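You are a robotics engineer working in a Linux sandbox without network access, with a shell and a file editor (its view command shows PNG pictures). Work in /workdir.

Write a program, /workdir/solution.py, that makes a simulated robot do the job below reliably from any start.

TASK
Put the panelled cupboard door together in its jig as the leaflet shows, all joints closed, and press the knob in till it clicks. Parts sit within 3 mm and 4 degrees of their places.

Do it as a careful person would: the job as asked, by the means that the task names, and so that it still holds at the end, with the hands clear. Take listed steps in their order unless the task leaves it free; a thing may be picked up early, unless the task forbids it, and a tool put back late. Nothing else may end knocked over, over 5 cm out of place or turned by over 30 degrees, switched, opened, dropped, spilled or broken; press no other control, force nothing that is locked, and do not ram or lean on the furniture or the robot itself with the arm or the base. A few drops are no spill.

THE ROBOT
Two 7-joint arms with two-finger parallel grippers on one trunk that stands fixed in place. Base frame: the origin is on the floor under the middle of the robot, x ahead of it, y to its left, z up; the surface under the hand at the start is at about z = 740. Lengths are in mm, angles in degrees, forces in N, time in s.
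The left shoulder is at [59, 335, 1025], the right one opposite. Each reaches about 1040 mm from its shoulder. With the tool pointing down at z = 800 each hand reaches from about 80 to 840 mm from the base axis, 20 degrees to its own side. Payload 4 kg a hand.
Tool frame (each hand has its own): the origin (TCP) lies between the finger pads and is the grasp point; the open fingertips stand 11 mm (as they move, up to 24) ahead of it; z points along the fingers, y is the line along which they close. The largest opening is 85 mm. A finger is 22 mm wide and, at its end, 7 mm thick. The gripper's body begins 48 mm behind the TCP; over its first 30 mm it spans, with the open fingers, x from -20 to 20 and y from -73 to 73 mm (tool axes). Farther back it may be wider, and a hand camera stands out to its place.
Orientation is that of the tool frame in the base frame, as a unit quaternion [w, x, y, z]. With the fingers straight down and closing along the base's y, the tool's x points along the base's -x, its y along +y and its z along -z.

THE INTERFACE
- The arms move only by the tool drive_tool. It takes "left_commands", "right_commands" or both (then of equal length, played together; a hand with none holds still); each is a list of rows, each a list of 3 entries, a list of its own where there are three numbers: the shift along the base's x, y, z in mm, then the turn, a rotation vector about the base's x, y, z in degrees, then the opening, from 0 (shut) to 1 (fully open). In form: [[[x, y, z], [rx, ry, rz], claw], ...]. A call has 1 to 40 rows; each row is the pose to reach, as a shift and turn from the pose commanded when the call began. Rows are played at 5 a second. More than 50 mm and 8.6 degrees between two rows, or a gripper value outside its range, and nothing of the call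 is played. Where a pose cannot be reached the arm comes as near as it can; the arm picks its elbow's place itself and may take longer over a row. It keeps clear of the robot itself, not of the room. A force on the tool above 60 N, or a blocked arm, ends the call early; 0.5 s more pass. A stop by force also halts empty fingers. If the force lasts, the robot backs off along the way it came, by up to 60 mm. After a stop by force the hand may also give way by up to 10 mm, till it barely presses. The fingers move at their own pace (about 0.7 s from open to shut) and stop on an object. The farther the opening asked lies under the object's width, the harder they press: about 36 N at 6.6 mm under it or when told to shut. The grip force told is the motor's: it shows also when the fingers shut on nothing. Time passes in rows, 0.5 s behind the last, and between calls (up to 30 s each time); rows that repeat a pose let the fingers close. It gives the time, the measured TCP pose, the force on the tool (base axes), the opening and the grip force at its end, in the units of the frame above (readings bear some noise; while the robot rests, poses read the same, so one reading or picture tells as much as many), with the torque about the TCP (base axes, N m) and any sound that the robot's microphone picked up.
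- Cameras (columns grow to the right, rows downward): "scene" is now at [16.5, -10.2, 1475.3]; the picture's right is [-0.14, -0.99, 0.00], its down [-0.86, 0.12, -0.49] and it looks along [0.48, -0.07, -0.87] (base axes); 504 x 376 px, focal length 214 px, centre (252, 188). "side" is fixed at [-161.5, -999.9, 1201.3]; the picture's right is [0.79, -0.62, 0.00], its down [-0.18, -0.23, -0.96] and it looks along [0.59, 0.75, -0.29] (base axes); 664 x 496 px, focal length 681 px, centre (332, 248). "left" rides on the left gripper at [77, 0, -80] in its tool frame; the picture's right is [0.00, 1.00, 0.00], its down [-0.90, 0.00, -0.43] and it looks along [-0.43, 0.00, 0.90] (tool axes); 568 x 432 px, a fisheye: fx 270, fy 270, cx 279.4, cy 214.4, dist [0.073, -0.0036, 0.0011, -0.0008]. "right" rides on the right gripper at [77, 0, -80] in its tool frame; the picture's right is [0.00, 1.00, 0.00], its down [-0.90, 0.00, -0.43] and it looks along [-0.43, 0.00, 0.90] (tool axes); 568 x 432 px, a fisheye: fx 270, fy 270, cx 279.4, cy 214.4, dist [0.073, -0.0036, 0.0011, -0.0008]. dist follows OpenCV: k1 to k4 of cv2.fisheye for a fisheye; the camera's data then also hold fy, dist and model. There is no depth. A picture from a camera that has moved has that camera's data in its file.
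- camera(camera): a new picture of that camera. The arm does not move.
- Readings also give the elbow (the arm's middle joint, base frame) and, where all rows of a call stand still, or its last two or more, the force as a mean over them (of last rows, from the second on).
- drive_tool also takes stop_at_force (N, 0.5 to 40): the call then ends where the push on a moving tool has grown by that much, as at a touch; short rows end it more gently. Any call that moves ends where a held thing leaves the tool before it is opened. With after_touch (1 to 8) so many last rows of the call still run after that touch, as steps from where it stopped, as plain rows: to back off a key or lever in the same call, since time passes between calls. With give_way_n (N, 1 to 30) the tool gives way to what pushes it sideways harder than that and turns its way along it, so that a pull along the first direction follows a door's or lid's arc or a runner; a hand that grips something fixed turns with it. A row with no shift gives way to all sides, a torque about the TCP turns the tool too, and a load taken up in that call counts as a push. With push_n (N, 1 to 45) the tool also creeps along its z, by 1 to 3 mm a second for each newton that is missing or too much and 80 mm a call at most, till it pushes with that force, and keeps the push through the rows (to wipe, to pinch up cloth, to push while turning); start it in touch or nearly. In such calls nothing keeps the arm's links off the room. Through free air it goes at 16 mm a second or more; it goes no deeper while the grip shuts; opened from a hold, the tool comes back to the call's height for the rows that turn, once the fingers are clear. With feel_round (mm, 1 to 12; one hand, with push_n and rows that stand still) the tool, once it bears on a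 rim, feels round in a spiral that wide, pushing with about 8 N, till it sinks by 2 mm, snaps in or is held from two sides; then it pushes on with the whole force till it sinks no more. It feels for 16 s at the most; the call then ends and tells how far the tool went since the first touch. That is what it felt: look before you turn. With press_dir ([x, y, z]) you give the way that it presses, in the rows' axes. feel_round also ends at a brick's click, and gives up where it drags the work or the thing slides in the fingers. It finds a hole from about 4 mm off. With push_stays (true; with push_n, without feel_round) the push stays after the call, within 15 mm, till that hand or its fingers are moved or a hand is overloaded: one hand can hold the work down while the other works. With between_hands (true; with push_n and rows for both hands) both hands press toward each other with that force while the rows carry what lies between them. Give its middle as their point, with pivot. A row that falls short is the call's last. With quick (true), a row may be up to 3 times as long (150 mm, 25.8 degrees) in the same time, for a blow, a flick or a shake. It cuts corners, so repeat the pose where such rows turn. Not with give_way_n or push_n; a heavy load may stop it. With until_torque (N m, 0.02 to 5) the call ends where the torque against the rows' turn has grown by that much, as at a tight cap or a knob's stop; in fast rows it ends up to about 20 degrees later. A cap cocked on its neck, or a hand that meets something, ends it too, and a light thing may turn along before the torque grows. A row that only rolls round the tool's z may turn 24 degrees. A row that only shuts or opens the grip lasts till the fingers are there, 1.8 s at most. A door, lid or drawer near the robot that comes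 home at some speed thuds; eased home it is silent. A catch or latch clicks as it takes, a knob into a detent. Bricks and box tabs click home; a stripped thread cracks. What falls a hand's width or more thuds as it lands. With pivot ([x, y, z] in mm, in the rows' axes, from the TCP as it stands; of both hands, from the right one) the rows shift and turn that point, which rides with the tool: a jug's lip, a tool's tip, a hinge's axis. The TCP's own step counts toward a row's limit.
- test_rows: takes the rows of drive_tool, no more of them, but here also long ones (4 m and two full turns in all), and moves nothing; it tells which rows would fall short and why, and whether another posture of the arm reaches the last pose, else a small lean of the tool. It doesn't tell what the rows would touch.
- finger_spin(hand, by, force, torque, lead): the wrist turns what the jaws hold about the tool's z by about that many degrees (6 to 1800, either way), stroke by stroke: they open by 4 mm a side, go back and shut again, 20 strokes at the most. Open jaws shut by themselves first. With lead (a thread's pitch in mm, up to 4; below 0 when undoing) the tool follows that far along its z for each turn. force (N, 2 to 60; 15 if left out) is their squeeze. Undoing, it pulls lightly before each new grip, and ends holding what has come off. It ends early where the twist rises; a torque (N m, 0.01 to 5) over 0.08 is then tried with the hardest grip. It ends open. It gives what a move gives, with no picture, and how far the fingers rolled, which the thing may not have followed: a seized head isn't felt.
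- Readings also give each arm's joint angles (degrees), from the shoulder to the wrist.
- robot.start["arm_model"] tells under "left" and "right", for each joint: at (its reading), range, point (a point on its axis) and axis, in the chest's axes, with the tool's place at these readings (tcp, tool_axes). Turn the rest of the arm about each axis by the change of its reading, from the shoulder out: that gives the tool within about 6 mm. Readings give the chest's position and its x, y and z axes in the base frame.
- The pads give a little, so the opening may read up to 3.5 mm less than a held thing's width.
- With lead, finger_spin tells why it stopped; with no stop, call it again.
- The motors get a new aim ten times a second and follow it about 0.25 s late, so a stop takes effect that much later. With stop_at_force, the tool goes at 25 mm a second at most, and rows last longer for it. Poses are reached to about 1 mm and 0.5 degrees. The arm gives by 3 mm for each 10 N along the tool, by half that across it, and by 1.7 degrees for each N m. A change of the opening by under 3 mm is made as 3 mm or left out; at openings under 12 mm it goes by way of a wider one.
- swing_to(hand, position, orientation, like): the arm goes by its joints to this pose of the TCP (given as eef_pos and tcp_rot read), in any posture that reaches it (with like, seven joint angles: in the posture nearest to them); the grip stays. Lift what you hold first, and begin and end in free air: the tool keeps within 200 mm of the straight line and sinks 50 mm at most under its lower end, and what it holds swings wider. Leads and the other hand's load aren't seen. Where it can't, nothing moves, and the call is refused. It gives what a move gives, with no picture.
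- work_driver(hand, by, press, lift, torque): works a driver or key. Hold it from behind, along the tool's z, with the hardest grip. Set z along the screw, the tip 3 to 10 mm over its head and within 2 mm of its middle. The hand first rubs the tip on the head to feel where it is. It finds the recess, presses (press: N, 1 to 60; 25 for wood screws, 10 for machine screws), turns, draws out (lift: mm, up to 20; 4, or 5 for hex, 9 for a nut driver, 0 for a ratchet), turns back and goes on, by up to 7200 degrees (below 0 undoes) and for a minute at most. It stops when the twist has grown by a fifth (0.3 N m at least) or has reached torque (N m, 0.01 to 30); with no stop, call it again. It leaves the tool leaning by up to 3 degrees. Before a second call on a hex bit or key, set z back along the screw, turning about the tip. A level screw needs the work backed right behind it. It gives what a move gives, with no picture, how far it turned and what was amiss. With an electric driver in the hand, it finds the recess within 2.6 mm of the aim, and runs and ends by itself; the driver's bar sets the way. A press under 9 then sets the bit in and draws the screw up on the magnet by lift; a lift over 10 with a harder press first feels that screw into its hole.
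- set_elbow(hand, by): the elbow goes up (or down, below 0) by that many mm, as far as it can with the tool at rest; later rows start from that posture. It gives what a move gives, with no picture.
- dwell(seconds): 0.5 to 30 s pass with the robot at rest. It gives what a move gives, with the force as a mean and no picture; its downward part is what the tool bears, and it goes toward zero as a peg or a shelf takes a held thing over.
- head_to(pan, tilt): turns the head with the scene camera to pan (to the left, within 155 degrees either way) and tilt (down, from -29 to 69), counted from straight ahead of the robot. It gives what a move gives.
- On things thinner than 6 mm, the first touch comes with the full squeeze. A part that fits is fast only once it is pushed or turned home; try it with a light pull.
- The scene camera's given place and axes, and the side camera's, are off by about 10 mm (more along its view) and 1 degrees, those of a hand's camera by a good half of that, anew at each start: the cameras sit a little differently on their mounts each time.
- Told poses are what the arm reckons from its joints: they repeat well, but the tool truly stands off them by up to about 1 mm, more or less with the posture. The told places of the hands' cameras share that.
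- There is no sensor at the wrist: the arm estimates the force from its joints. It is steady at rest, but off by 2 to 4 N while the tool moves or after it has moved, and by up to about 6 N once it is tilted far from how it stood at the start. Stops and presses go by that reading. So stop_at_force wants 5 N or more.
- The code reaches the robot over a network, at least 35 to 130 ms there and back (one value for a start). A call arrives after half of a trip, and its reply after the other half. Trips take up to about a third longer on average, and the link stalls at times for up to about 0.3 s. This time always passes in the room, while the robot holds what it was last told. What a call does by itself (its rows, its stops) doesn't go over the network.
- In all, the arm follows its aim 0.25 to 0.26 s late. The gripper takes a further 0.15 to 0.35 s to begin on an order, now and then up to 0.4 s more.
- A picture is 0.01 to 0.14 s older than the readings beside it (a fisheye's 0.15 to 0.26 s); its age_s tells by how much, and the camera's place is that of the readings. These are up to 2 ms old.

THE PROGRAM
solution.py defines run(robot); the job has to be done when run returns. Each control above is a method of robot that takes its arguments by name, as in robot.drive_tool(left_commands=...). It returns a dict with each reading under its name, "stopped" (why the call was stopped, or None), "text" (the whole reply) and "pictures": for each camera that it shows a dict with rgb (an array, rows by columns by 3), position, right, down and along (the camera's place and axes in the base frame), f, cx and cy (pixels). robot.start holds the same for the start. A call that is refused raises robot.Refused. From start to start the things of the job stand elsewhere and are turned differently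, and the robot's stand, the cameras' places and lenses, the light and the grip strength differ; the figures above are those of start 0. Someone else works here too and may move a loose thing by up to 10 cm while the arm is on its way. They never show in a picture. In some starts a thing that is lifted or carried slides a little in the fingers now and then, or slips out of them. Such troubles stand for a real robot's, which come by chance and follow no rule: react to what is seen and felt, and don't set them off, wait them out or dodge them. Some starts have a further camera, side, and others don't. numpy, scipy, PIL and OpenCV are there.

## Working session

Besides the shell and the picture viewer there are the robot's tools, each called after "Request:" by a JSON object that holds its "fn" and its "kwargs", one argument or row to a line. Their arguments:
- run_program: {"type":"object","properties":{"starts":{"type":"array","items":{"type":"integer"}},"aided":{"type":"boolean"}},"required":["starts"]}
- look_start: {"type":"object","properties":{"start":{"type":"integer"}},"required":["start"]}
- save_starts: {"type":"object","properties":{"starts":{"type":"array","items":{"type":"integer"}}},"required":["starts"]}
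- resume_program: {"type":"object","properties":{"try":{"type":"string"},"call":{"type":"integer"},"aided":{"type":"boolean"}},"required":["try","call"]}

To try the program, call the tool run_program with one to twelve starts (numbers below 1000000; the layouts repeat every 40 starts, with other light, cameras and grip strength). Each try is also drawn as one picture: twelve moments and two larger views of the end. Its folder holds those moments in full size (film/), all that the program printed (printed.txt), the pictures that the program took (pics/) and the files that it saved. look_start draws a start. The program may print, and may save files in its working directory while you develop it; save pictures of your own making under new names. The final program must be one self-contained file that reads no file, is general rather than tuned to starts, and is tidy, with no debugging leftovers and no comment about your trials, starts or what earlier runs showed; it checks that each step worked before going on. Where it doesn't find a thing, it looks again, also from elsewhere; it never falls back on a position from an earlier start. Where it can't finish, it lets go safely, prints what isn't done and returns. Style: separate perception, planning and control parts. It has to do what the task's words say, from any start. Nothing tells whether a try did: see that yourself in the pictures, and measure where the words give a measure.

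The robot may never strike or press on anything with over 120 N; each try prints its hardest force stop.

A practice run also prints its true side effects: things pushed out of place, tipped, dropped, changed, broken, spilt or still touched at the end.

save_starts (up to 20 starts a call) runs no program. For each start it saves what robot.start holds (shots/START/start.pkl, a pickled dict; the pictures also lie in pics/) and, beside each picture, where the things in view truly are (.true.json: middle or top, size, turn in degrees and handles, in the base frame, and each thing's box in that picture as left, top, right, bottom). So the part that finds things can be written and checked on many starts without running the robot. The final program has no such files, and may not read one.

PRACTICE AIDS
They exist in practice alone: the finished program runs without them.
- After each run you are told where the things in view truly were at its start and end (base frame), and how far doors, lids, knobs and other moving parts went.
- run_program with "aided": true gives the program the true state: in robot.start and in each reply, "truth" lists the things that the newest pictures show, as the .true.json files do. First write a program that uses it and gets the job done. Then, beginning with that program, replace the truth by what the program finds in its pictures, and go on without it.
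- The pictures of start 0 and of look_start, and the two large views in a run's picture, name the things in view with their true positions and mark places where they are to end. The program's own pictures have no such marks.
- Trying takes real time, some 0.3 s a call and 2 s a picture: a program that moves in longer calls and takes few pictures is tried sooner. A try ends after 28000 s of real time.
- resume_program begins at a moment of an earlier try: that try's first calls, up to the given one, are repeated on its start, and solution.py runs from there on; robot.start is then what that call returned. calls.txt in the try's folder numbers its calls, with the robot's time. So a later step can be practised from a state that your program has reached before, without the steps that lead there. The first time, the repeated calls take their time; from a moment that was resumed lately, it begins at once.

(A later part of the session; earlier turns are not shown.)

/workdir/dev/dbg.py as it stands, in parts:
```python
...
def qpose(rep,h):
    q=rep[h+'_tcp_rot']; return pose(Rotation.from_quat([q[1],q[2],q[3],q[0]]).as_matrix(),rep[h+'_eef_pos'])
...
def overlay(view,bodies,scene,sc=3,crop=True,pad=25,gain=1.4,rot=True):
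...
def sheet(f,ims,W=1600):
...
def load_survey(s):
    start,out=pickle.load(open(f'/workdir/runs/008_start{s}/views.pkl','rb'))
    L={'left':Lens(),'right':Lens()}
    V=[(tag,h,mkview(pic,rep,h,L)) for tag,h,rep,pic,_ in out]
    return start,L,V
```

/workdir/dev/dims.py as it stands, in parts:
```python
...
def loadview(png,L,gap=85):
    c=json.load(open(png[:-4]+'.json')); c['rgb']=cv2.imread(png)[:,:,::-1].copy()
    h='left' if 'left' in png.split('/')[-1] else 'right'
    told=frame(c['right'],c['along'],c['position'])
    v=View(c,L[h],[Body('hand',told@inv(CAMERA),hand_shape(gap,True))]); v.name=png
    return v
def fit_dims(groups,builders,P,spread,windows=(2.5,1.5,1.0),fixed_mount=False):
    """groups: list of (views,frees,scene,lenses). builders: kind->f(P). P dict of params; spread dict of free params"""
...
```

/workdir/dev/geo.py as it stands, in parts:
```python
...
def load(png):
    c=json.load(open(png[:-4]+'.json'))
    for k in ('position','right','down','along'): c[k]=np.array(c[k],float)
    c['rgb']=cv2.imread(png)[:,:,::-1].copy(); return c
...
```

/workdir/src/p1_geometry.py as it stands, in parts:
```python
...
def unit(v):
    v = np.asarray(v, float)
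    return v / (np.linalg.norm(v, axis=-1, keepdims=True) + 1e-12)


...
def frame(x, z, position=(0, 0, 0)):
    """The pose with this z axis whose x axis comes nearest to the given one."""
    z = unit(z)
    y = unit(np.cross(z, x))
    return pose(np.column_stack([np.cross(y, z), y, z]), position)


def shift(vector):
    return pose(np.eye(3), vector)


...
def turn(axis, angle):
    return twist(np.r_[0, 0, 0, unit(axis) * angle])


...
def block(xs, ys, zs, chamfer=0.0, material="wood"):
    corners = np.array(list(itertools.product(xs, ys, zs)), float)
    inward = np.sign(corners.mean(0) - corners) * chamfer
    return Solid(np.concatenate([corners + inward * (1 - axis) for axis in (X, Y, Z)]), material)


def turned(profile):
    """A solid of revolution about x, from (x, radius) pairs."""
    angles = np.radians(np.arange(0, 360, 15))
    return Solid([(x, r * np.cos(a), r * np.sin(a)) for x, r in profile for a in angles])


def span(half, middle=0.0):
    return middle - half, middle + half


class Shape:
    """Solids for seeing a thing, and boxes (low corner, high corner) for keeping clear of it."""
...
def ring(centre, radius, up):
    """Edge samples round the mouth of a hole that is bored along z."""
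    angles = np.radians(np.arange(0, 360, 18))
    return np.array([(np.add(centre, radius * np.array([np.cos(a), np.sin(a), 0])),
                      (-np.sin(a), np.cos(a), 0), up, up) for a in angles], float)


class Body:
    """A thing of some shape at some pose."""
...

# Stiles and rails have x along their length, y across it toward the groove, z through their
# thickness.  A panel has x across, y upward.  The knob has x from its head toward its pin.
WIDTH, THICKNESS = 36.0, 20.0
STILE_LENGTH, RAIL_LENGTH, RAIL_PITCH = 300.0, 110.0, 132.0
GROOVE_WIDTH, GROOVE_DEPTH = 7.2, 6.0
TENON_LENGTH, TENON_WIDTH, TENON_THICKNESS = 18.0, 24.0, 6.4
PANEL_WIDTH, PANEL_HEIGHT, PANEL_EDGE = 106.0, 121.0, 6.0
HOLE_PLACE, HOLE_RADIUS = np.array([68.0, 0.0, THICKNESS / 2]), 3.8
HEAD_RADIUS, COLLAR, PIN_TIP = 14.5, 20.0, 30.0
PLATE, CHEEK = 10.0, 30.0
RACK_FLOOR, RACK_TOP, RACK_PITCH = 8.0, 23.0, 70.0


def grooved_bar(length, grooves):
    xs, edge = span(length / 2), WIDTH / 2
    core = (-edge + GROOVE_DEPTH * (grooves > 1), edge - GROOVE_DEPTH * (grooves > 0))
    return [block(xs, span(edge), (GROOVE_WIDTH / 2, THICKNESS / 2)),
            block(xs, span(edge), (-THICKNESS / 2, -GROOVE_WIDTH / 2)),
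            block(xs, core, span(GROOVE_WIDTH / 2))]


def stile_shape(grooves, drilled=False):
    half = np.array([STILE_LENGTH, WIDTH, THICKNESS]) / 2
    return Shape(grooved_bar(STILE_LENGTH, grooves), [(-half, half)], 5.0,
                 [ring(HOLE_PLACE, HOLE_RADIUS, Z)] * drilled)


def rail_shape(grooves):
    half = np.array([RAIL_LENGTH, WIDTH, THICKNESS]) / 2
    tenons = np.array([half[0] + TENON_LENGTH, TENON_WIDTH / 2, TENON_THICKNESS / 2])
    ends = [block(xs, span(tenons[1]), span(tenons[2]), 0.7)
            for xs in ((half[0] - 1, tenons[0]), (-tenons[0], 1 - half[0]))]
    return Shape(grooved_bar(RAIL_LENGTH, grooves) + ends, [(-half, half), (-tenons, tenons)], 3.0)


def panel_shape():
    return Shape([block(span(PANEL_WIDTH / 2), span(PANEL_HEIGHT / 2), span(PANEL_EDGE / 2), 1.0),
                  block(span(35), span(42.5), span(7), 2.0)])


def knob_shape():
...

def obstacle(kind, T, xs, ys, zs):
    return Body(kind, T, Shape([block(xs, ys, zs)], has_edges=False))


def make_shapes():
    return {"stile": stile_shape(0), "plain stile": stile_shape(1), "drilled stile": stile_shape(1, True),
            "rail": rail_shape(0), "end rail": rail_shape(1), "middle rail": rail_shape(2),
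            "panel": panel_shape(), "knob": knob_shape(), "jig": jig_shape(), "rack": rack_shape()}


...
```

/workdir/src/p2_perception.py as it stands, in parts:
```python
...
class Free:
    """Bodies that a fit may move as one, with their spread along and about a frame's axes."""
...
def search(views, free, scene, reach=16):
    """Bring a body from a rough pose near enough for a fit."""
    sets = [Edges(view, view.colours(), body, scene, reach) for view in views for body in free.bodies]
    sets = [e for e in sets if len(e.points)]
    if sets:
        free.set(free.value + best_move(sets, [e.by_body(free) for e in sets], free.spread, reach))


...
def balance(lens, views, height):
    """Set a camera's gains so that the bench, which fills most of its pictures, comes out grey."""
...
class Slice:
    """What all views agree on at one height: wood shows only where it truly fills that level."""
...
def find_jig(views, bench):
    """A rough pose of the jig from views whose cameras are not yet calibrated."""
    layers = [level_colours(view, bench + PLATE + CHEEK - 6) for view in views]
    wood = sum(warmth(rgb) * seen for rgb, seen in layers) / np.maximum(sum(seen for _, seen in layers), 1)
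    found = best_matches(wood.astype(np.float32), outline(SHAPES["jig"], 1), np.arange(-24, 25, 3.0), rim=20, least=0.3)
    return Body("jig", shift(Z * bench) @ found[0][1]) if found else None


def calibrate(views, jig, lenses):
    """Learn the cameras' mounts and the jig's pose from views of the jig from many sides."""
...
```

View /tmp/a.png

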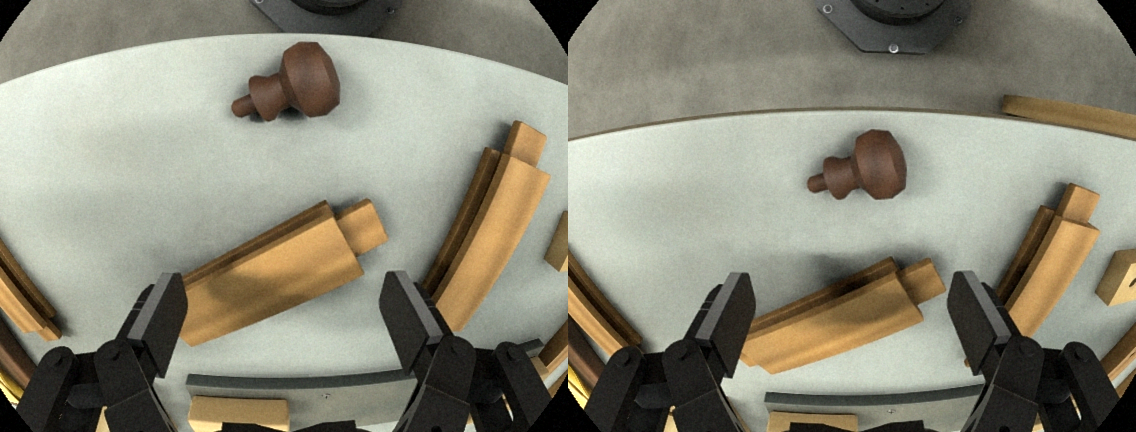

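```bash
cd /workdir; cat > /tmp/t.py <<'EOF'
exec(open('/workdir/dev/dims.py').read())
P=dict(px=45,py=172,pl=10,top=37,ch=3,sw=10.4,s0=151,s1=168,x0=10.6,x1=34,y0=90,y1=168,
 W=36,T=20,SL=300,RL=110,gw=7.2,gd=6,tl=18,tw=24,tt=6.4,tc=0.7,hx=68,hy=0,hr=3.8,pw=106,ph=121,pe=6,pc=1,fw=70,fh=85,ft=14,fc=2,
 k0=-11,r0=8,k1=-7.5,r1=13,k2=1,r2=14.5,k3=7,r3=11,k3b=9,r4=6.3,k4=12,k5=16,r5=8.5,k6=19.5,r6=8.5,rp=3.5,k7=27.5,k8=30,r8=2.2,
 rx=56,ry=61,rf=8,rt=23,rs=3.6,rp2=35)
def gb(P,length,grooves):
    xs,edge=span(length/2),P['W']/2; g=P['gw']/2
    core=(-edge+P['gd']*(grooves>1),edge-P['gd']*(grooves>0))
    return [block(xs,span(edge),(g,P['T']/2)),block(xs,span(edge),(-P['T']/2,-g)),block(xs,core,span(g))]
def st(dr): return lambda P: Shape(gb(P,P['SL'],1),None,5.0,[ring((P['hx'],P['hy'],P['T']/2),P['hr'],Z)]*dr)
def rl(g): return lambda P: Shape(gb(P,P['RL'],g)+[block(xs,span(P['tw']/2),span(P['tt']/2),P['tc']) for xs in ((P['RL']/2-1,P['RL']/2+P['tl']),(-P['RL']/2-P['tl'],1-P['RL']/2))],None,3.0)
def pn(P): return Shape([block(span(P['pw']/2),span(P['ph']/2),span(P['pe']/2),P['pc']),block(span(P['fw']/2),span(P['fh']/2),span(P['ft']/2),P['fc'])])
def kn(P): return Shape([turned([(P['k0'],P['r0']),(P['k1'],P['r1']),(P['k2'],P['r2']),(P['k3'],P['r3']),(P['k3b'],P['r4'])]),turned([(P['k3b']-1,P['r4']),(P['k4'],P['r4'])]),turned([(P['k4'],P['r4']),(P['k5'],P['r5']),(P['k6'],P['r6'])]),turned([(P['k6']-1,P['rp']),(P['k7'],P['rp']),(P['k8'],P['r8'])])],spacing=2.0)
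def rk(P):
    s=P['rp2']; parts=[span(P['rx']),span(s-P['rs']),(s+P['rs'],P['rx']),(-P['rx'],-s-P['rs'])]
    return Shape([block(xs,span(P['ry']),zs) for xs,zs in zip(parts,[(0,P['rf'])]+[(P['rf'],P['rt'])]*3)])
B={'jig':jigb,'plain stile':st(0),'drilled stile':st(1),'end rail':rl(1),'middle rail':rl(2),'panel':pn,'knob':kn,'rack':rk}
for k in B: SHAPES[k]=B[k](P)
start,L,V=load_survey(0)
sv=[v for t_,h,v in V if t_=='survey']
for h in L: balance(L[h],[v for v in sv if v.lens is L[h]],740)
jig=find_jig(sv,740)
cv=[v for t_,h,v in V if t_=='calib']
m=calibrate(cv+[sv[2],sv[3],sv[6],sv[7]],jig,list(L.values())); print(jig.position,m); jig.T[2,3]=740
ex=[loadview(f'runs/004_start0/pics/{n}_right.png',L) for n in ('025','027','030','032','035','037','041','043')]
ex+=[loadview(f'runs/006_start0/pics/{n}.png',L) for n in ('002_left','004_left','008_right','010_right','014_right','016_right','019_right')]
views=sv+cv+ex
fl=lambda k,x,y,a: Body(k,shift((x,y,750))@turn(Z,a))
bs=[fl('plain stile',618,327,-4),fl('drilled stile',503,204,-16),fl('end rail',449,-24,-102+90),fl('end rail',471,-351,112+90),fl('middle rail',466,-152,-149+90)]
for b in bs[2:4]: b.T=b.T@turn(Z,180)
pa=[Body('panel',frame(-Y,-X,(x,-315,808.5))) for x in (613,683)]
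knob=Body('knob',frame((0.2,-0.98,-0.25),Z,(372,-129,754))); knob.T[:3,:3]=frame(Z,(0.2,-0.98,-0.25))[:3,[2,0,1]]
rack=Body('rack',shift((648,-315,740)))
sc=[jig]+bs+pa+[knob,rack]
# choose groove side
for b in bs[:4]:
    r=[]
    for flip in (0,180):
        T0=b.T.copy(); b.T=T0@turn(Z,flip); f=Free(b,[2,2,.2,.05,.05,1]); fit(views,[f],sc); r.append((f.match,b.T.copy())); b.T=T0
    print(b.kind,[round(a[0],3) for a in r]); b.T=max(r,key=lambda a:a[0])[1]
f=Free(knob,[4,4,2,5,5,8]); search([ex[10],ex[11],sv[7]],f,sc,reach=24); fit(views,[f],sc); print(knob.T,f.match)
F=[Free(jig,[8,8,0.1,.05,.05,2])]+[Free(b,[2,2,.1,.05,.05,1]) for b in bs]+[Free(b,[2,2,1,1,2,1]) for b in pa]+[Free(knob,[1,1,1,3,3,3]),Free(rack,[3,3,.1,.05,.05,1])]
for it in range(2):
    fit_dims([(views,F,sc,list(L.values()))],B,P,{k:(0.01 if k in('k2',) else 2) for k in P},windows=(3,2,1.5) if it==0 else (1.5,1.0))
for f in F: print(f.bodies[0].kind,f.bodies[0].position,f.bodies[0].T[:3,0],round(f.match,2),f.count)
print([l.mount for l in L.values()])
sheet('/tmp/a.png',[overlay(ex[10],[knob],sc,4,pad=10,gain=2),overlay(ex[11],[knob],sc,4,pad=10,gain=2),overlay(ex[10],[bs[4]],sc,3,pad=10),overlay(ex[14],pa+[rack],sc,2,pad=10),overlay(ex[6],pa+[rack],sc,2,pad=10)])
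pickle.dump(P,open('/tmp/P.pkl','wb'))
EOF
time python /tmp/t.py 2>&1 | sed 's/np.float64//g'
```

```text
[617.81 -39.68 740.86] 0.9114076128010143
plain stile [0.985, 0.708]
drilled stile [0.875, 0.743]
end rail [0.923, 0.918]
end rail [0.822, 0.932]
[[   0.35    0.06   -0.93  369.24]
 [  -0.92   -0.17   -0.36 -125.66]
 [  -0.18    0.98   -0.    754.4 ]
 [   0.      0.      0.      1.  ]] 0.703309075893323
{'px': ((44.81), (0.03)), 'py': ((171.87), (0.1)), 'pl': ((10.46), (0.05)), 'top': ((37.46), (0.07)), 'ch': ((3.34), (0.05)), 'sw': ((10.48), (0.12)), 's0': ((150.89), (0.11)), 's1': ((168.09), (0.11)), 'x0': ((10.57), (0.02)), 'x1': ((33.88), (0.03)), 'y0': ((90.08), (0.06)), 'y1': ((168.16), (0.1)), 'W': ((35.85), (0.03)), 'T': ((19.4), (0.04)), 'SL': ((299.59), (0.27)), 'RL': ((109.64), (0.08)), 'gw': ((7.95), (0.09)), 'gd': ((4.66), (0.24)), 'tl': ((17.99), (0.04)), 'tw': ((23.61), (0.08)), 'tt': ((6.47), (0.35)), 'tc': ((0.78), (0.21)), 'hx': ((65.96), (0.16)), 'hy': ((-3.28), (0.12)), 'hr': ((3.49), (0.08)), 'pw': ((105.86), (0.18)), 'ph': ((122.49), (0.47)), 'pe': ((5.71), (0.07)), 'pc': ((0.51), (0.14)), 'fw': ((68.08), (0.25)), 'fh': ((87.64), (0.72)), 'ft': ((13.6), (0.11)), 'fc': ((2.13), (0.23)), 'k0': ((-10.08), (0.3)), 'r0': ((5.54), (0.4)), 'k1': ((-7.47), (0.31)), 'r1': ((12.17), (0.15)), 'k2': ((1.0), (0.01)), 'r2': ((14.31), (0.11)), 'k3': ((4.44), (0.49)), 'r3': ((12.81), (0.5)), 'k3b': ((9.27), (0.34)), 'r4': ((6.99), (0.08)), 'k4': ((14.07), (0.51)), 'k5': ((18.06), (0.77)), 'r5': ((9.15), (0.31)), 'k6': ((20.19), (0.3)), 'r6': ((9.35), (0.13)), 'rp': ((3.77), (0.09)), 'k7': ((27.53), (2.0)), 'k8': ((30.03), (2.0)), 'r8': ((3.67), (0.27)), 'rx': ((54.88), (0.05)), 'ry': ((59.96), (0.05)), 'rf': ((9.01), (0.35)), 'rt': ((21.75), (0.08)), 'rs': ((3.56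), (0.05)), 'rp2': ((34.98), (0.05))}
{'px': ((44.81), (0.03)), 'py': ((171.88), (0.1)), 'pl': ((10.48), (0.06)), 'top': ((37.51), (0.08)), 'ch': ((3.35), (0.06)), 'sw': ((10.46), (0.14)), 's0': ((150.9), (0.12)), 's1': ((168.1), (0.11)), 'x0': ((10.57), (0.03)), 'x1': ((33.88), (0.03)), 'y0': ((90.08), (0.07)), 'y1': ((168.17), (0.1)), 'W': ((35.84), (0.03)), 'T': ((19.4), (0.04)), 'SL': ((299.58), (0.29)), 'RL': ((109.65), (0.08)), 'gw': ((7.95), (0.1)), 'gd': ((4.66), (0.29)), 'tl': ((17.99), (0.05)), 'tw': ((23.63), (0.08)), 'tt': ((6.45), (0.38)), 'tc': ((0.79), (0.23)), 'hx': ((65.97), (0.19)), 'hy': ((-3.44), (0.14)), 'hr': ((3.38), (0.1)), 'pw': ((105.9), (0.2)), 'ph': ((122.17), (0.47)), 'pe': ((5.73), (0.08)), 'pc': ((0.56), (0.16)), 'fw': ((68.21), (0.27)), 'fh': ((88.5), (0.75)), 'ft': ((13.79), (0.12)), 'fc': ((2.46), (0.25)), 'k0': ((-9.49), (0.82)), 'r0': ((5.31), (1.87)), 'k1': ((-6.9), (0.44)), 'r1': ((12.04), (0.17)), 'k2': ((1.0), (0.01)), 'r2': ((14.37), (0.14)), 'k3': ((4.87), (0.45)), 'r3': ((13.11), (0.28)), 'k3b': ((9.93), (0.47)), 'r4': ((6.99), (0.09)), 'k4': ((14.83), (0.6)), 'k5': ((18.94), (0.8)), 'r5': ((9.28), (0.32)), 'k6': ((20.86), (0.44)), 'r6': ((9.33), (0.14)), 'rp': ((3.76), (0.11)), 'k7': ((27.53), (2.0)), 'k8': ((30.03), (2.0)), 'r8': ((3.73), (0.29)), 'rx': ((54.89), (0.05)), 'ry': ((59.97), (0.05)), 'rf': ((9.2), (0.44)), 'rt': ((21.74), (0.09)), 'rs': ((3.55), (0.05)), 'rp2': ((35.0), (0.06))}
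jig [617.91 -39.46 740.25] [ 1.  0. -0.] 0.91 10505
plain stile [616.94 327.15 749.77] [ 1.   -0.07 -0.  ] 0.97 1868
drilled stile [502.48 203.64 749.86] [ 0.96 -0.27 -0.  ] 0.95 2220
end rail [448.97 -23.93 749.6 ] [-0.98  0.2   0.  ] 0.92 2888
end rail [ 470.85 -350.34  749.78] [-0.93 -0.37  0.  ] 0.92 1141
middle rail [ 465.75 -152.    749.72] [ 0.52 -0.86 -0.  ] 0.86 3322
panel [ 613.33 -314.6   807.29] [-0. -1.  0.] 0.6 1701
panel [ 683.29 -314.5   807.35] [ 0. -1.  0.] 0.73 1645
knob [ 368.57 -124.67  754.11] [ 0.36 -0.9  -0.24] 0.93 509
rack [ 648.26 -314.67  740.1 ] [1. 0. 0.] 0.97 3021
[array([ 6.07,  0.5 , -1.86,  0.95, -0.5 , -0.27]), array([-1.77, -1.27,  5.18, -0.19,  0.19,  0.16])]
real	0m41.290s
user	0m45.688s
sys	0m0.344s
```

View /tmp/a.png

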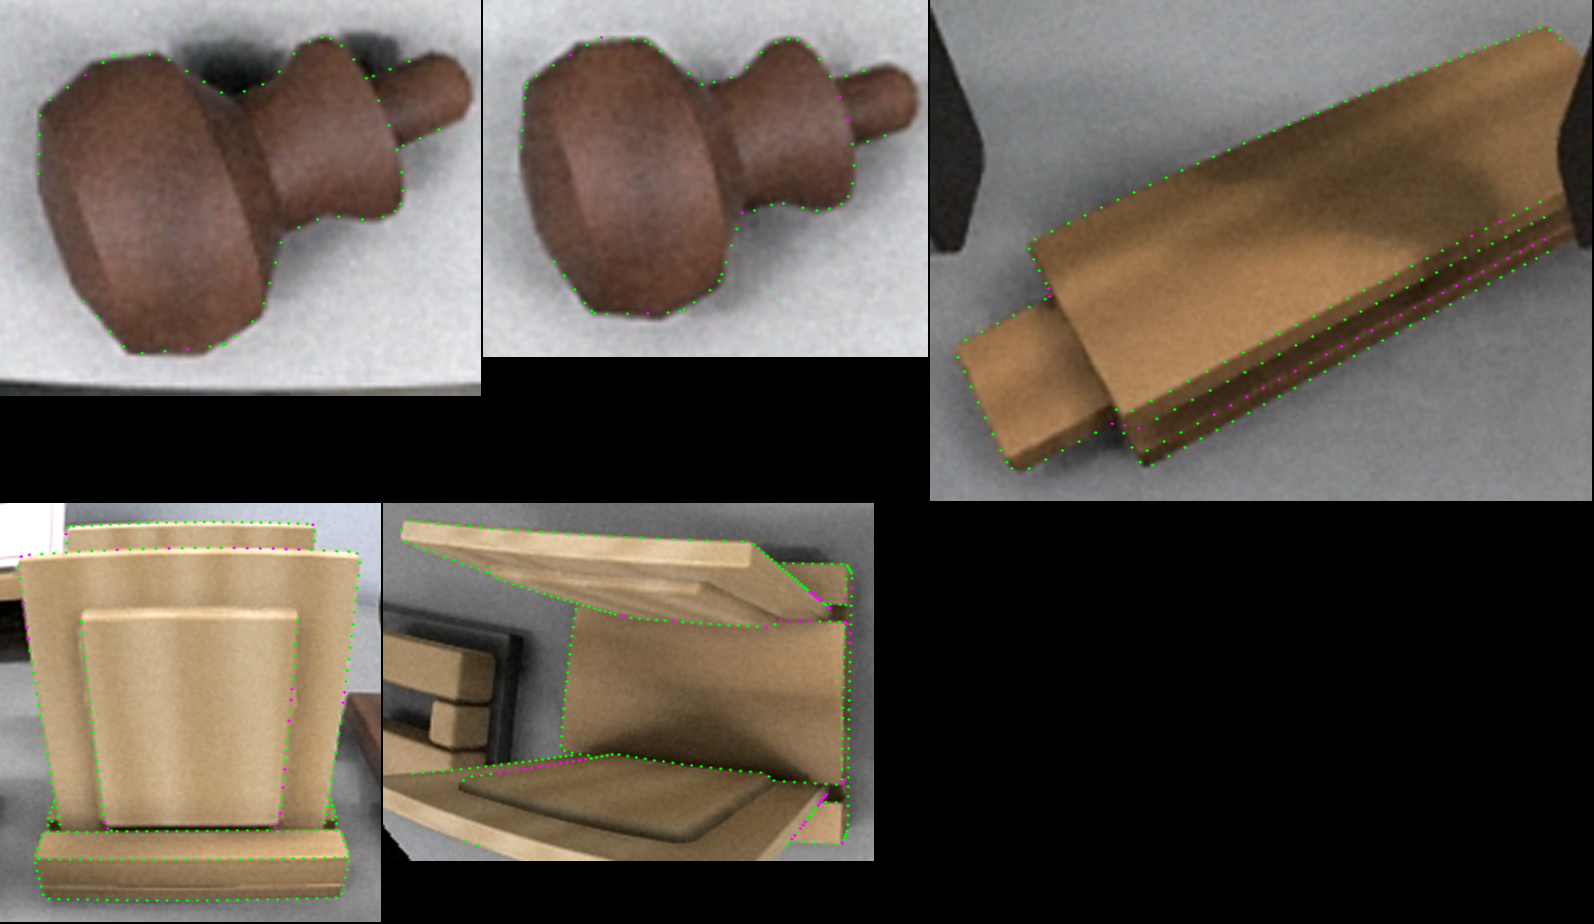

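```bash
cd /workdir; python - <<'EOF'
import pickle,numpy as np
s=pickle.load(open('shots/0/start.pkl','rb'))
print(s.keys())
for h in ('left','right'):
    m=s['arm_model'][h]
    for k,v in m.items():
        if isinstance(v,list) and isinstance(v[0],dict):
            for j in v: print(h,j)
        else: print(h,k,v)
for i in range(40):
    s=pickle.load(open(f'shots/{i}/start.pkl','rb'))
    if i<14 or i==27: print(i,s['left_eef_pos'],s['left_joint angles'],s['right_eef_pos'],s['right_joint angles'],s['chest position'])
A=np.array([[pickle.load(open(f'shots/{i}/start.pkl','rb'))[h+'_eef_pos'] for h in('left','right')] for i in range(40)]);print(A.min(0),A.max(0))
print([ (i,h) for i in range(40) for h in('left','right') if pickle.load(open(f'shots/{i}/start.pkl','rb'))[h+'_joint angles'][6]<0])
EOF
grep -h -o "stopped[^\n]*" runs/00*/printed.txt | head; cat runs/007_start0/printed.txt | head -20 | cut -c1-400
```

```text
dict_keys(['stopped', 'text', 'clock', 'left_eef_pos', 'left_tcp_rot', 'left_contact_force', 'left_torque', 'left_finger_gap', 'left_finger_force', 'left_joint angles', 'left_elbow', 'right_eef_pos', 'right_tcp_rot', 'right_contact_force', 'right_torque', 'right_finger_gap', 'right_finger_force', 'right_joint angles', 'right_elbow', 'chest position', 'chest axes', 'head pan, tilt', 'pictures', 'arm_model'])
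left at [-8.84, 27.66, -37.98, 85.31, 17.41, 72.95, 148.87]
left range [[-175.0, 175.0], [-126.0, 126.0], [-175.0, 175.0], [2.0, 145.0], [-175.0, 175.0], [-117.0, 117.0], [-175.0, 175.0]]
left point [[60.0, 330.0, -128.4], [59.2, 335.3, 0.0], [154.7, 356.6, 186.3], [248.5, 366.1, 374.5], [416.6, 257.8, 315.4], [503.3, 205.4, 284.4], [503.4, 205.3, 117.0]]
left axis [[0.0, 0.0, -1.0], [-0.1536, 0.9881, 0.0], [0.4587, 0.0713, 0.8857], [0.4174, 0.8627, -0.2856], [0.8193, -0.4932, -0.2924], [0.5159, 0.8566, 0.0005], [0.001, 0.0, -1.0]]
left slides [False, False, False, False, False, False, False]
left tcp [503.6, 205.3, -25.1]
left tool_axes [[-1.0, -0.0012, -0.001], [-0.0012, 1.0, 0.0], [0.001, 0.0, -1.0]]
right at [-34.37, 33.67, -75.47, 84.45, 32.51, 86.63, 139.52]
right range [[-175.0, 175.0], [-126.0, 126.0], [-175.0, 175.0], [2.0, 145.0], [-175.0, 175.0], [-117.0, 117.0], [-175.0, 175.0]]
right point [[60.0, -330.0, -128.4], [57.0, -334.4, 0.0], [149.6, -405.5, 175.1], [242.6, -467.2, 353.6], [397.6, -327.9, 345.0], [477.9, -259.2, 338.8], [477.9, -258.9, 171.4]]
right axis [[0.0, 0.0, 1.0], [0.5645, 0.8254, 0.0], [-0.4576, 0.3129, -0.8323], [-0.5234, 0.6619, 0.5366], [-0.7597, -0.6477, 0.0579], [-0.6488, 0.761, 0.0], [-0.0007, -0.0007, 1.0]]
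right slides [False, False, False, False, False, False, False]
right tcp [478.1, -258.9, 29.3]
right tool_axes [[-1.0, 0.0004, -0.0007], [0.0004, 1.0, 0.0007], [0.0007, 0.0007, -1.0]]
0 [503.5, 205.5, 999.7] [-8.8, 27.7, -38.0, 85.3, 17.4, 73.0, 148.9] [478.2, -258.6, 1054.0] [-34.4, 33.7, -75.5, 84.4, 32.5, 86.6, 139.5] [-0.1, 0.2, 1024.9]
1 [436.4, 142.2, 1051.3] [-1.1, 20.0, -39.0, 85.8, 12.7, 78.7, 141.4] [423.6, -180.2, 1071.1] [-18.5, 19.2, -56.3, 87.6, 16.0, 81.7, 141.3] [-0.0, 0.0, 1024.8]
2 [452.5, 77.8, 1044.1] [19.9, 23.5, -19.6, 78.6, 7.8, 79.3, 140.6] [546.2, -415.1, 1042.6] [19.1, 31.1, 51.1, 74.9, -23.8, 84.9, -150.1] [0.0, -0.2, 1024.9]
3 [506.8, 194.5, 1037.4] [-6.2, 26.7, -36.8, 78.9, 15.8, 79.6, 149.6] [495.7, -223.7, 1011.6] [-19.9, 29.8, -53.4, 86.1, 24.3, 76.3, 144.4] [-0.2, -0.1, 1024.8]
4 [499.1, 213.2, 1028.2] [-15.2, 28.0, -47.8, 82.6, 20.8, 78.5, 146.6] [484.1, -247.6, 1078.2] [-29.6, 30.2, -68.7, 79.4, 28.0, 88.7, 143.2] [-0.1, 0.0, 1024.8]
5 [509.2, 188.4, 1051.1] [-2.1, 25.7, -31.3, 76.2, 13.1, 81.6, 151.5] [507.2, -368.6, 1007.4] [29.5, 26.4, 52.5, 89.0, -21.4, 75.1, -154.2] [0.2, 0.1, 1024.8]
6 [508.9, 191.2, 1034.7] [-6.0, 27.2, -37.3, 79.0, 16.5, 79.1, 148.7] [425.3, -174.4, 1079.8] [-12.7, 17.4, -48.4, 85.7, 13.0, 82.6, 143.9] [-0.1, 0.0, 1024.8]
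7 [500.9, 211.5, 1052.1] [-17.1, 29.0, -53.2, 78.7, 23.1, 83.4, 144.8] [505.7, -197.0, 1054.3] [-15.1, 30.7, -54.3, 76.6, 24.5, 84.9, 142.9] [-0.1, 0.0, 1024.7]
8 [520.5, 350.0, 994.7] [24.5, 26.3, 41.2, 87.9, -17.8, 72.5, -160.8] [441.0, -130.7, 1058.3] [1.7, 20.5, -37.0, 83.5, 12.3, 79.9, 140.9] [0.1, -0.0, 1025.0]
9 [518.8, 159.9, 1032.2] [-3.5, 31.1, -41.1, 74.8, 20.1, 81.3, 143.5] [471.4, -270.9, 1017.2] [-38.4, 39.0, -81.9, 91.1, 38.9, 83.9, 134.0] [0.0, -0.0, 1024.9]
10 [535.3, 92.0, 1010.6] [11.6, 35.0, -28.2, 68.3, 15.9, 80.4, 142.0] [465.7, -279.1, 1036.0] [-40.5, 37.3, -83.1, 89.7, 37.0, 86.0, 136.2] [-0.0, -0.2, 1024.8]
11 [433.6, 152.4, 1071.9] [-0.7, 17.7, -36.0, 84.1, 10.5, 81.6, 144.4] [466.2, -279.5, 1030.4] [-40.5, 37.9, -83.2, 90.4, 37.8, 85.5, 135.6] [0.1, -0.2, 1024.9]
12 [492.8, 229.1, 1019.7] [-8.3, 23.0, -31.2, 86.1, 12.1, 74.1, 155.7] [484.2, -247.7, 999.8] [-30.6, 35.0, -68.9, 90.4, 33.2, 77.7, 137.9] [-0.0, -0.0, 1024.8]
13 [519.2, 160.2, 1021.0] [3.8, 28.5, -27.0, 76.8, 12.8, 77.6, 149.3] [511.4, -295.5, 1009.6] [-31.2, 32.6, -58.8, 85.3, 28.2, 77.8, 150.4] [-0.1, -0.1, 1024.9]
27 [452.9, 77.0, 1040.2] [19.9, 23.8, -19.5, 78.9, 7.9, 78.6, 140.5] [479.5, -354.3, 1033.0] [43.5, 27.1, 71.7, 91.3, -26.1, 80.5, -149.2] [-0.0, -0.0, 1024.7]
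[[ 411.3   55.5  991.8]
 [ 408.4 -421.5  991.7]] [[ 540.6  350.  1096.4]
 [ 546.2 -130.7 1084.4]]
[(2, 'right'), (5, 'right'), (8, 'left'), (17, 'right'), (18, 'right'), (20, 'right'), (27, 'right'), (31, 'right'), (32, 'right'), (34, 'left'), (37, 'right'), (39, 'right')]
stopped', 'text', 'clock', 'left_eef_pos', 'left_tcp_rot', 'left_co
stopped i
stopped': No
stopped': No
stopped': No
stopped': No
stopped': No
stopped', 'text', 'clock', 'left_eef_pos', 'left_tcp_rot', 'left_co
{'stopped': None, 'text': 'every row is in reach', 'every row is in reach': '', 'pictures': {}}
{'stopped': None, 'text': 'right hand would fall short: row 2, 3 (row 2: joint 4 at its end (1 is at the shoulder); short by 143.0 mm and 0.0 degrees; another posture of the arm reaches the last pose)', 'right hand would fall short': 'row 2, 3 (row 2: joint 4 at its end (1 is at the shoulder); short by 143.0 mm and 0.0 degrees; another posture of the arm reaches the last pose)', 'pictures': {}}
{'stopped': None, 'text': 'every row is in reach', 'every row is in reach': '', 'pictures': {}}
{'stopped': None, 'text': 'every row is in reach', 'every row is in reach': '', 'pictures': {}}
{'stopped': None, 'text': 'right hand would fall short: row 1 (row 1: the arm would meet the other arm; short by 85.0 mm and 0.0 degrees; no clear posture reaches the last pose from here; it does with the tool turned by [30.0, 0.0, 0.0] degrees about the base axes)', 'right hand would fall short': 'row 1 (row 1: the arm would meet the other arm; short by 85.0 mm and 0.0 degrees; no clear posture r
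dict_keys(['stopped', 'text', 'clock', 'left_eef_pos', 'left_tcp_rot', 'left_contact_force', 'left_mean force', 'left_torque', 'left_finger_gap', 'left_finger_force', 'left_joint angles', 'left_elbow', 'right_eef_pos', 'right_tcp_rot', 'right_contact_force', 'right_mean force', 'right_torque', 'right_finger_gap', 'right_finger_force', 'right_joint angles', 'right_elbow', 'chest position', 'chest a
clock: 4.7
left_eef_pos: [503.5, 205.3, 999.6]
left_tcp_rot: [0.0, -0.001, 1.0, 0.0]
left_contact_force: [0.2, -0.1, -0.1]
left_torque: [0.17, 0.1, 0.08]
left_finger_gap: 85.1
left_finger_force: 0.1
left_joint angles: [-8.8, 27.7, -38.0, 85.3, 17.4, 73.0, 148.8]
left_elbow: [249.1, 366.1, 1399.1]
right_eef_pos: [478.3, -258.1, 1054.0]
right_tcp_rot: [-0.002, 0.985, -0.175, 0.001]
right_contact_force: [0.0, 0.4, -0.5]
right_torque: [0.15, 0.19, 0.39]
right_finger_gap: 85.1
```

```bash
cd /workdir; python - <<'EOF'
import re
s=open('src/p1_geometry.py').read()
a=s.index('# Stiles and rails have x along'); b=s.index('def obstacle(')
new='''# Stiles and rails have x along their length, y across it toward the groove, z through their
# thickness.  A panel has x across, y upward.  The knob has x from its head toward its pin.
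WIDTH, THICKNESS = 36.0, 20.0
STILE_LENGTH, RAIL_LENGTH, RAIL_PITCH = 300.0, 110.0, 132.0
GROOVE_WIDTH, GROOVE_DEPTH = 7.6, 6.0
TENON_LENGTH, TENON_WIDTH, TENON_THICKNESS = 18.0, 23.7, 6.4
PANEL_WIDTH, PANEL_HEIGHT, PANEL_EDGE, PANEL_FIELD = 106.0, 121.0, 5.8, 13.8
HOLE_PLACE, HOLE_RADIUS = np.array([66.0, -3.0, THICKNESS / 2]), 3.7
HEAD_RADIUS, COLLAR, PIN_TIP = 14.4, 19.7, 31.5
PLATE, CHEEK = 10.0, 27.2
RACK_FLOOR, RACK_TOP, RACK_PITCH = 8.0, 21.8, 70.0
EASED = 0.15  # the bars' arrises are eased, so that their outlines look this much smaller


def grooved_bar(length, grooves):
    xs, edge, face = span(length / 2 - EASED), WIDTH / 2 - EASED, THICKNESS / 2 - EASED
    core = (-edge + GROOVE_DEPTH * (grooves > 1), edge - GROOVE_DEPTH * (grooves > 0))
    return [block(xs, span(edge), (GROOVE_WIDTH / 2, face)),
            block(xs, span(edge), (-face, -GROOVE_WIDTH / 2)),
            block(xs, core, span(GROOVE_WIDTH / 2))]


def stile_shape(grooves, drilled=False):
    half = np.array([STILE_LENGTH, WIDTH, THICKNESS]) / 2
    return Shape(grooved_bar(STILE_LENGTH, grooves), [(-half, half)], 5.0,
                 [ring(HOLE_PLACE, HOLE_RADIUS, Z)] * drilled)


def rail_shape(grooves):
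    half = np.array([RAIL_LENGTH, WIDTH, THICKNESS]) / 2
    tenons = np.array([half[0] + TENON_LENGTH - EASED, TENON_WIDTH / 2, TENON_THICKNESS / 2])
    ends = [block(xs, span(tenons[1]), span(tenons[2]), 0.8)
            for xs in ((half[0] - 1.5, tenons[0]), (-tenons[0], 1.5 - half[0]))]
    return Shape(grooved_bar(RAIL_LENGTH, grooves) + ends, [(-half, half), (-tenons, tenons)], 3.0)


def panel_shape():
    return Shape([block(span(PANEL_WIDTH / 2), span(PANEL_HEIGHT / 2), span(PANEL_EDGE / 2), 0.6),
                  block(span(34.1), span(43), span(PANEL_FIELD / 2), 2.3)])


def knob_shape():
    return Shape([turned([(-10.5, 5.5), (-7.9, 12), (0, HEAD_RADIUS), (3.9, 13.1), (8.9, 7)]),
                  turned([(7.9, 7), (13.8, 7)]), turned([(13.8, 7), (17.9, 9.3), (COLLAR, 9.3)]),
                  turned([(COLLAR - 1, 3.7), (PIN_TIP - 1.5, 3.7), (PIN_TIP, 2.4)])], spacing=2.0)


def jig_shape():
    """The jig has its origin on the bench, under the middle of the door, and y along the door."""
    solids, zs = [block(span(44.8), span(171.8), (0, PLATE + 0.2), 0.0, "steel")], (PLATE, PLATE + CHEEK)
    for end in (-1, 1):
        solids.append(block(span(10.4), span(8.6, 159.5 * end), zs, 3.3))
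        solids += [block(span(11.65, 22.25 * side), span(39.05, 129.15 * end), zs, 3.3) for side in (-1, 1)]
    return Shape(solids)


def rack_shape():
    slot = RACK_PITCH / 2
    parts = [span(55), span(slot - 3.55), (slot + 3.55, 55), (-55, -slot - 3.55)]
    heights = [(0, RACK_FLOOR)] + [(RACK_FLOOR, RACK_TOP)] * 3
    return Shape([block(xs, span(60), zs) for xs, zs in zip(parts, heights)])


'''
open('src/p1_geometry.py','w').write(s[:a]+new+s[b:])
EOF
cat > /tmp/t.py <<'EOF'
exec(open('/workdir/dev/dbg.py').read())
UPPER,FORE,HAND=420.8,314.4,309.4
def postures(side,T,sw):
    m=np.array([1,side,1.]); z=T[:3,2]*m; y=-T[:3,1]*m*side
    w=T[:3,3]*m-HAND*z-(60,335,1025); d=np.linalg.norm(w); u=w/d
    a=(UPPER**2-FORE**2+d*d)/(2*d); r=np.sqrt(max(UPPER**2-a*a,1))
    up=unit(Z-u[2]*u); out=np.cross(up,u); sw=np.radians(sw)[:,None]
    e=a*u+r*(np.cos(sw)*up+np.sin(sw)*out); a1=unit(e); f=unit(w-e)
    n2=unit(np.cross(Z,a1)); n4=unit(np.cross(a1,f)); n6=unit(np.cross(f,z))
    ang=lambda p,q,ax: np.degrees(np.arctan2((np.cross(p,q)*ax).sum(-1),(p*q).sum(-1)))
    return np.stack([ang(Y,n2,-Z),ang(Z,a1,n2),ang(n2,n4,a1),ang(a1,f,n4),ang(n4,n6,f),ang(f,z,n6),ang(n6,y,z)],-1),e+(60,335,1025)
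sw=np.arange(-180,180,1.)
for s in (0,27):
    start,out=pickle.load(open(f'/workdir/runs/008_start{s}/views.pkl','rb'))
    for tag,h,rep,_,_ in out:
        side=1 if h=='left' else -1
        q,e=postures(side,qpose(rep,h),sw); k=np.linalg.norm(e-np.array(rep[h+'_elbow'])*[1,side,1],axis=1).argmin()
        print(s,h,sw[k],q[k].round(),np.round(rep[h+'_joint angles']))
EOF
python /tmp/t.py
```

```text
0 left 14.0 [-36.  17. -41.  94.  11.  74. 173.] [-35.  18. -38.  93.  11.  73. 174.]
0 left 28.0 [-11.  49. -34.  44.  26.  88. 168.] [-10.  50. -32.  43.  24.  88. 170.]
0 left 25.0 [ 16.  51. -30.  42.  30.  82. 144.] [ 16.  51. -29.  42.  28.  81. 145.]
0 left 19.0 [  7.  25. -39.  83.  16.  78. 133.] [  8.  25. -37.  82.  15.  77. 134.]
0 left 22.0 [ 26.  47. -29.  62.  34.  68. 124.] [ 26.  47. -28.  62.  33.  67. 125.]
0 left 31.0 [-15.  44. -46. 102.   7.  17. 105.] [-15.  45. -44. 101.   3.  18. 110.]
0 left -2.0 [ 36.  32.   4. 104.  -5.  16.  55.] [ 36.  31.   5. 104.  -9.  16.  59.]
0 left -21.0 [ 61.  37.  34.  92. -24.  33.   1.] [ 61.  36.  36.  94. -26.  33.   3.]
0 left -23.0 [ 80.  36.  40. 115.  39.   2.  23.] [ 81.  34.  42. 117.  17.   1.  46.]
0 right 43.0 [-56.  33. -83.  94.  33.  83. 150.] [-55.  34. -80.  92.  34.  82. 152.]
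0 right 55.0 [-18.  55. -64.  44.  51.  95. 159.] [-17.  56. -62.  43.  50.  94. 160.]
0 right 51.0 [  9.  56. -59.  42.  54.  89. 136.] [ 10.  57. -57.  41.  53.  88. 137.]
0 right 44.0 [ -8.  37. -73.  83.  35.  86. 116.] [ -7.  37. -71.  82.  35.  85. 117.]
0 right 45.0 [  4.  49. -60.  75.  56.  72. 114.] [  4.  50. -59.  74.  56.  71. 115.]
0 right 49.0 [-35.  53. -66. 105.  40.  26.  84.] [-35.  54. -65. 104.  39.  26.  87.]
0 right 12.0 [  7.  29. -24. 111.  32.  15.  30.] [  7.  30. -22. 111.  27.  14.  35.]
0 right -1.0 [ 33.  28.   2. 102.   8.  26. -18.] [ 33.  28.   3. 102.   7.  26. -16.]
0 right -32.0 [  84.   37.   58.  126. -120.   15. -173.] [ 85.  35.  60. 128.  61. -16.   8.]
27 left 13.0 [-35.  16. -39.  94.  11.  73. 174.] [-33.  17. -36.  93.  10.  73. 175.]
27 left 26.0 [-10.  48. -32.  44.  24.  87. 168.] [-10.  49. -30.  43.  23.  87. 170.]
27 left 24.0 [ 17.  51. -29.  42.  29.  82. 144.] [ 17.  51. -27.  42.  27.  81. 145.]
27 left 18.0 [  8.  25. -37.  83.  15.  78. 134.] [  9.  25. -35.  82.  14.  77. 136.]
27 left 24.0 [ 32.  58. -27.  36.  34.  79. 131.] [ 32.  58. -25.  37.  32.  78. 131.]
27 left 31.0 [ -6.  49. -42.  89.   8.  23. 101.] [ -6.  49. -40.  88.   4.  23. 106.]
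27 left -2.0 [37. 39.  3. 90. -2. 23. 50.] [37. 38.  4. 90. -4. 23. 52.]
27 left -20.0 [ 55.  44.  28.  76. -18.  40.  -7.] [ 56.  43.  30.  78. -20.  40.  -4.]
27 left -19.0 [ 70.  39.  30. 102.  27.   9.  36.] [ 71.  38.  32. 103.  24.   9.  40.]
27 right -31.0 [  43.   25.   70.   94.  -24.   78. -149.] [  45.   24.   73.   96.  -24.   78. -148.]
27 right -47.0 [  18.   53.   56.   44.  -43.   92. -162.] [  18.   52.   57.   46.  -44.   93. -161.]
27 right -104.0 [  43.   72.  111.   44.  -92.  106. -177.] [  45.   71.  111.   46.  -91.  107. -176.]
27 right -79.0 [  73.   56.  104.   84.  -56.  105. -159.] [  75.   55.  106.   86.  -54.  106. -157.]
27 right -83.0 [  56.   69.   95.   71.  -75.   87. -162.] [  57.   68.   96.   73.  -74.   88. -161.]
27 right -53.0 [  32.   58.   67.   93.  -89.   86. -176.] [  33.   57.   69.   95.  -88.   87. -175.]
27 right -53.0 [  32.   58.   67.   93.  -89.   86. -176.] [  33.   57.   69.   95.  -88.   87. -175.]
27 right -53.0 [  32.   58.   67.   93.  -89.   86. -176.] [  33.   57.   69.   95.  -88.   87. -175.]
27 right -59.0 [  59.   56.   78.  102.  -70.   62. -104.] [  61.   55.   81.  104.  -70.   64. -102.]
```

```bash
cd /workdir; cat > /tmp/prep.py <<'EOF'
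exec(open('/workdir/dev/dbg.py').read())
D={}
for s in (0,10,27,13,33,1):
    start,L,V=load_survey(s)
    sv=[v for t_,h,v in V if t_=='survey']
    for h in L: balance(L[h],[v for v in sv if v.lens is L[h]],740)
    jig=find_jig(sv,740)
    cv=[v for t_,h,v in V if t_=='calib']
    m=calibrate(cv+[sv[2],sv[3],sv[6],sv[7]],jig,list(L.values())); print(s,jig.position,m)
    D[s]=(start,L,sv,cv,jig)
pickle.dump(D,open('/tmp/D.pkl','wb'))
ims=[]
for s in (0,27,13,1):
    start,L,sv,cv,jig=D[s]
    t=time.time(); S=Slice(sv+cv,757); print(time.time()-t)
    im=np.stack([S.walnut,S.oak,S.warm*0.5+0.25*S.seen],-1)*255
    ims.append(im[::-1,::-1])
sheet('/tmp/a.png',ims,1400)
EOF
python /tmp/prep.py
```

```text
0 [617.55 -39.68 741.18] 0.9145607057920052
10 [616.74 -89.51 741.59] 0.9395676188404323
27 [667.79 -90.67 741.32] 0.9152118077074526
13 [717.89 -40.83 742.19] 0.951464027831881
33 [567.61  60.32 741.31] 0.935796315737405
1 [616.88  10.37 741.1 ] 0.8789364118579922
1.038022756576538
0.9030172824859619
0.8612205982208252
0.9599978923797607
```

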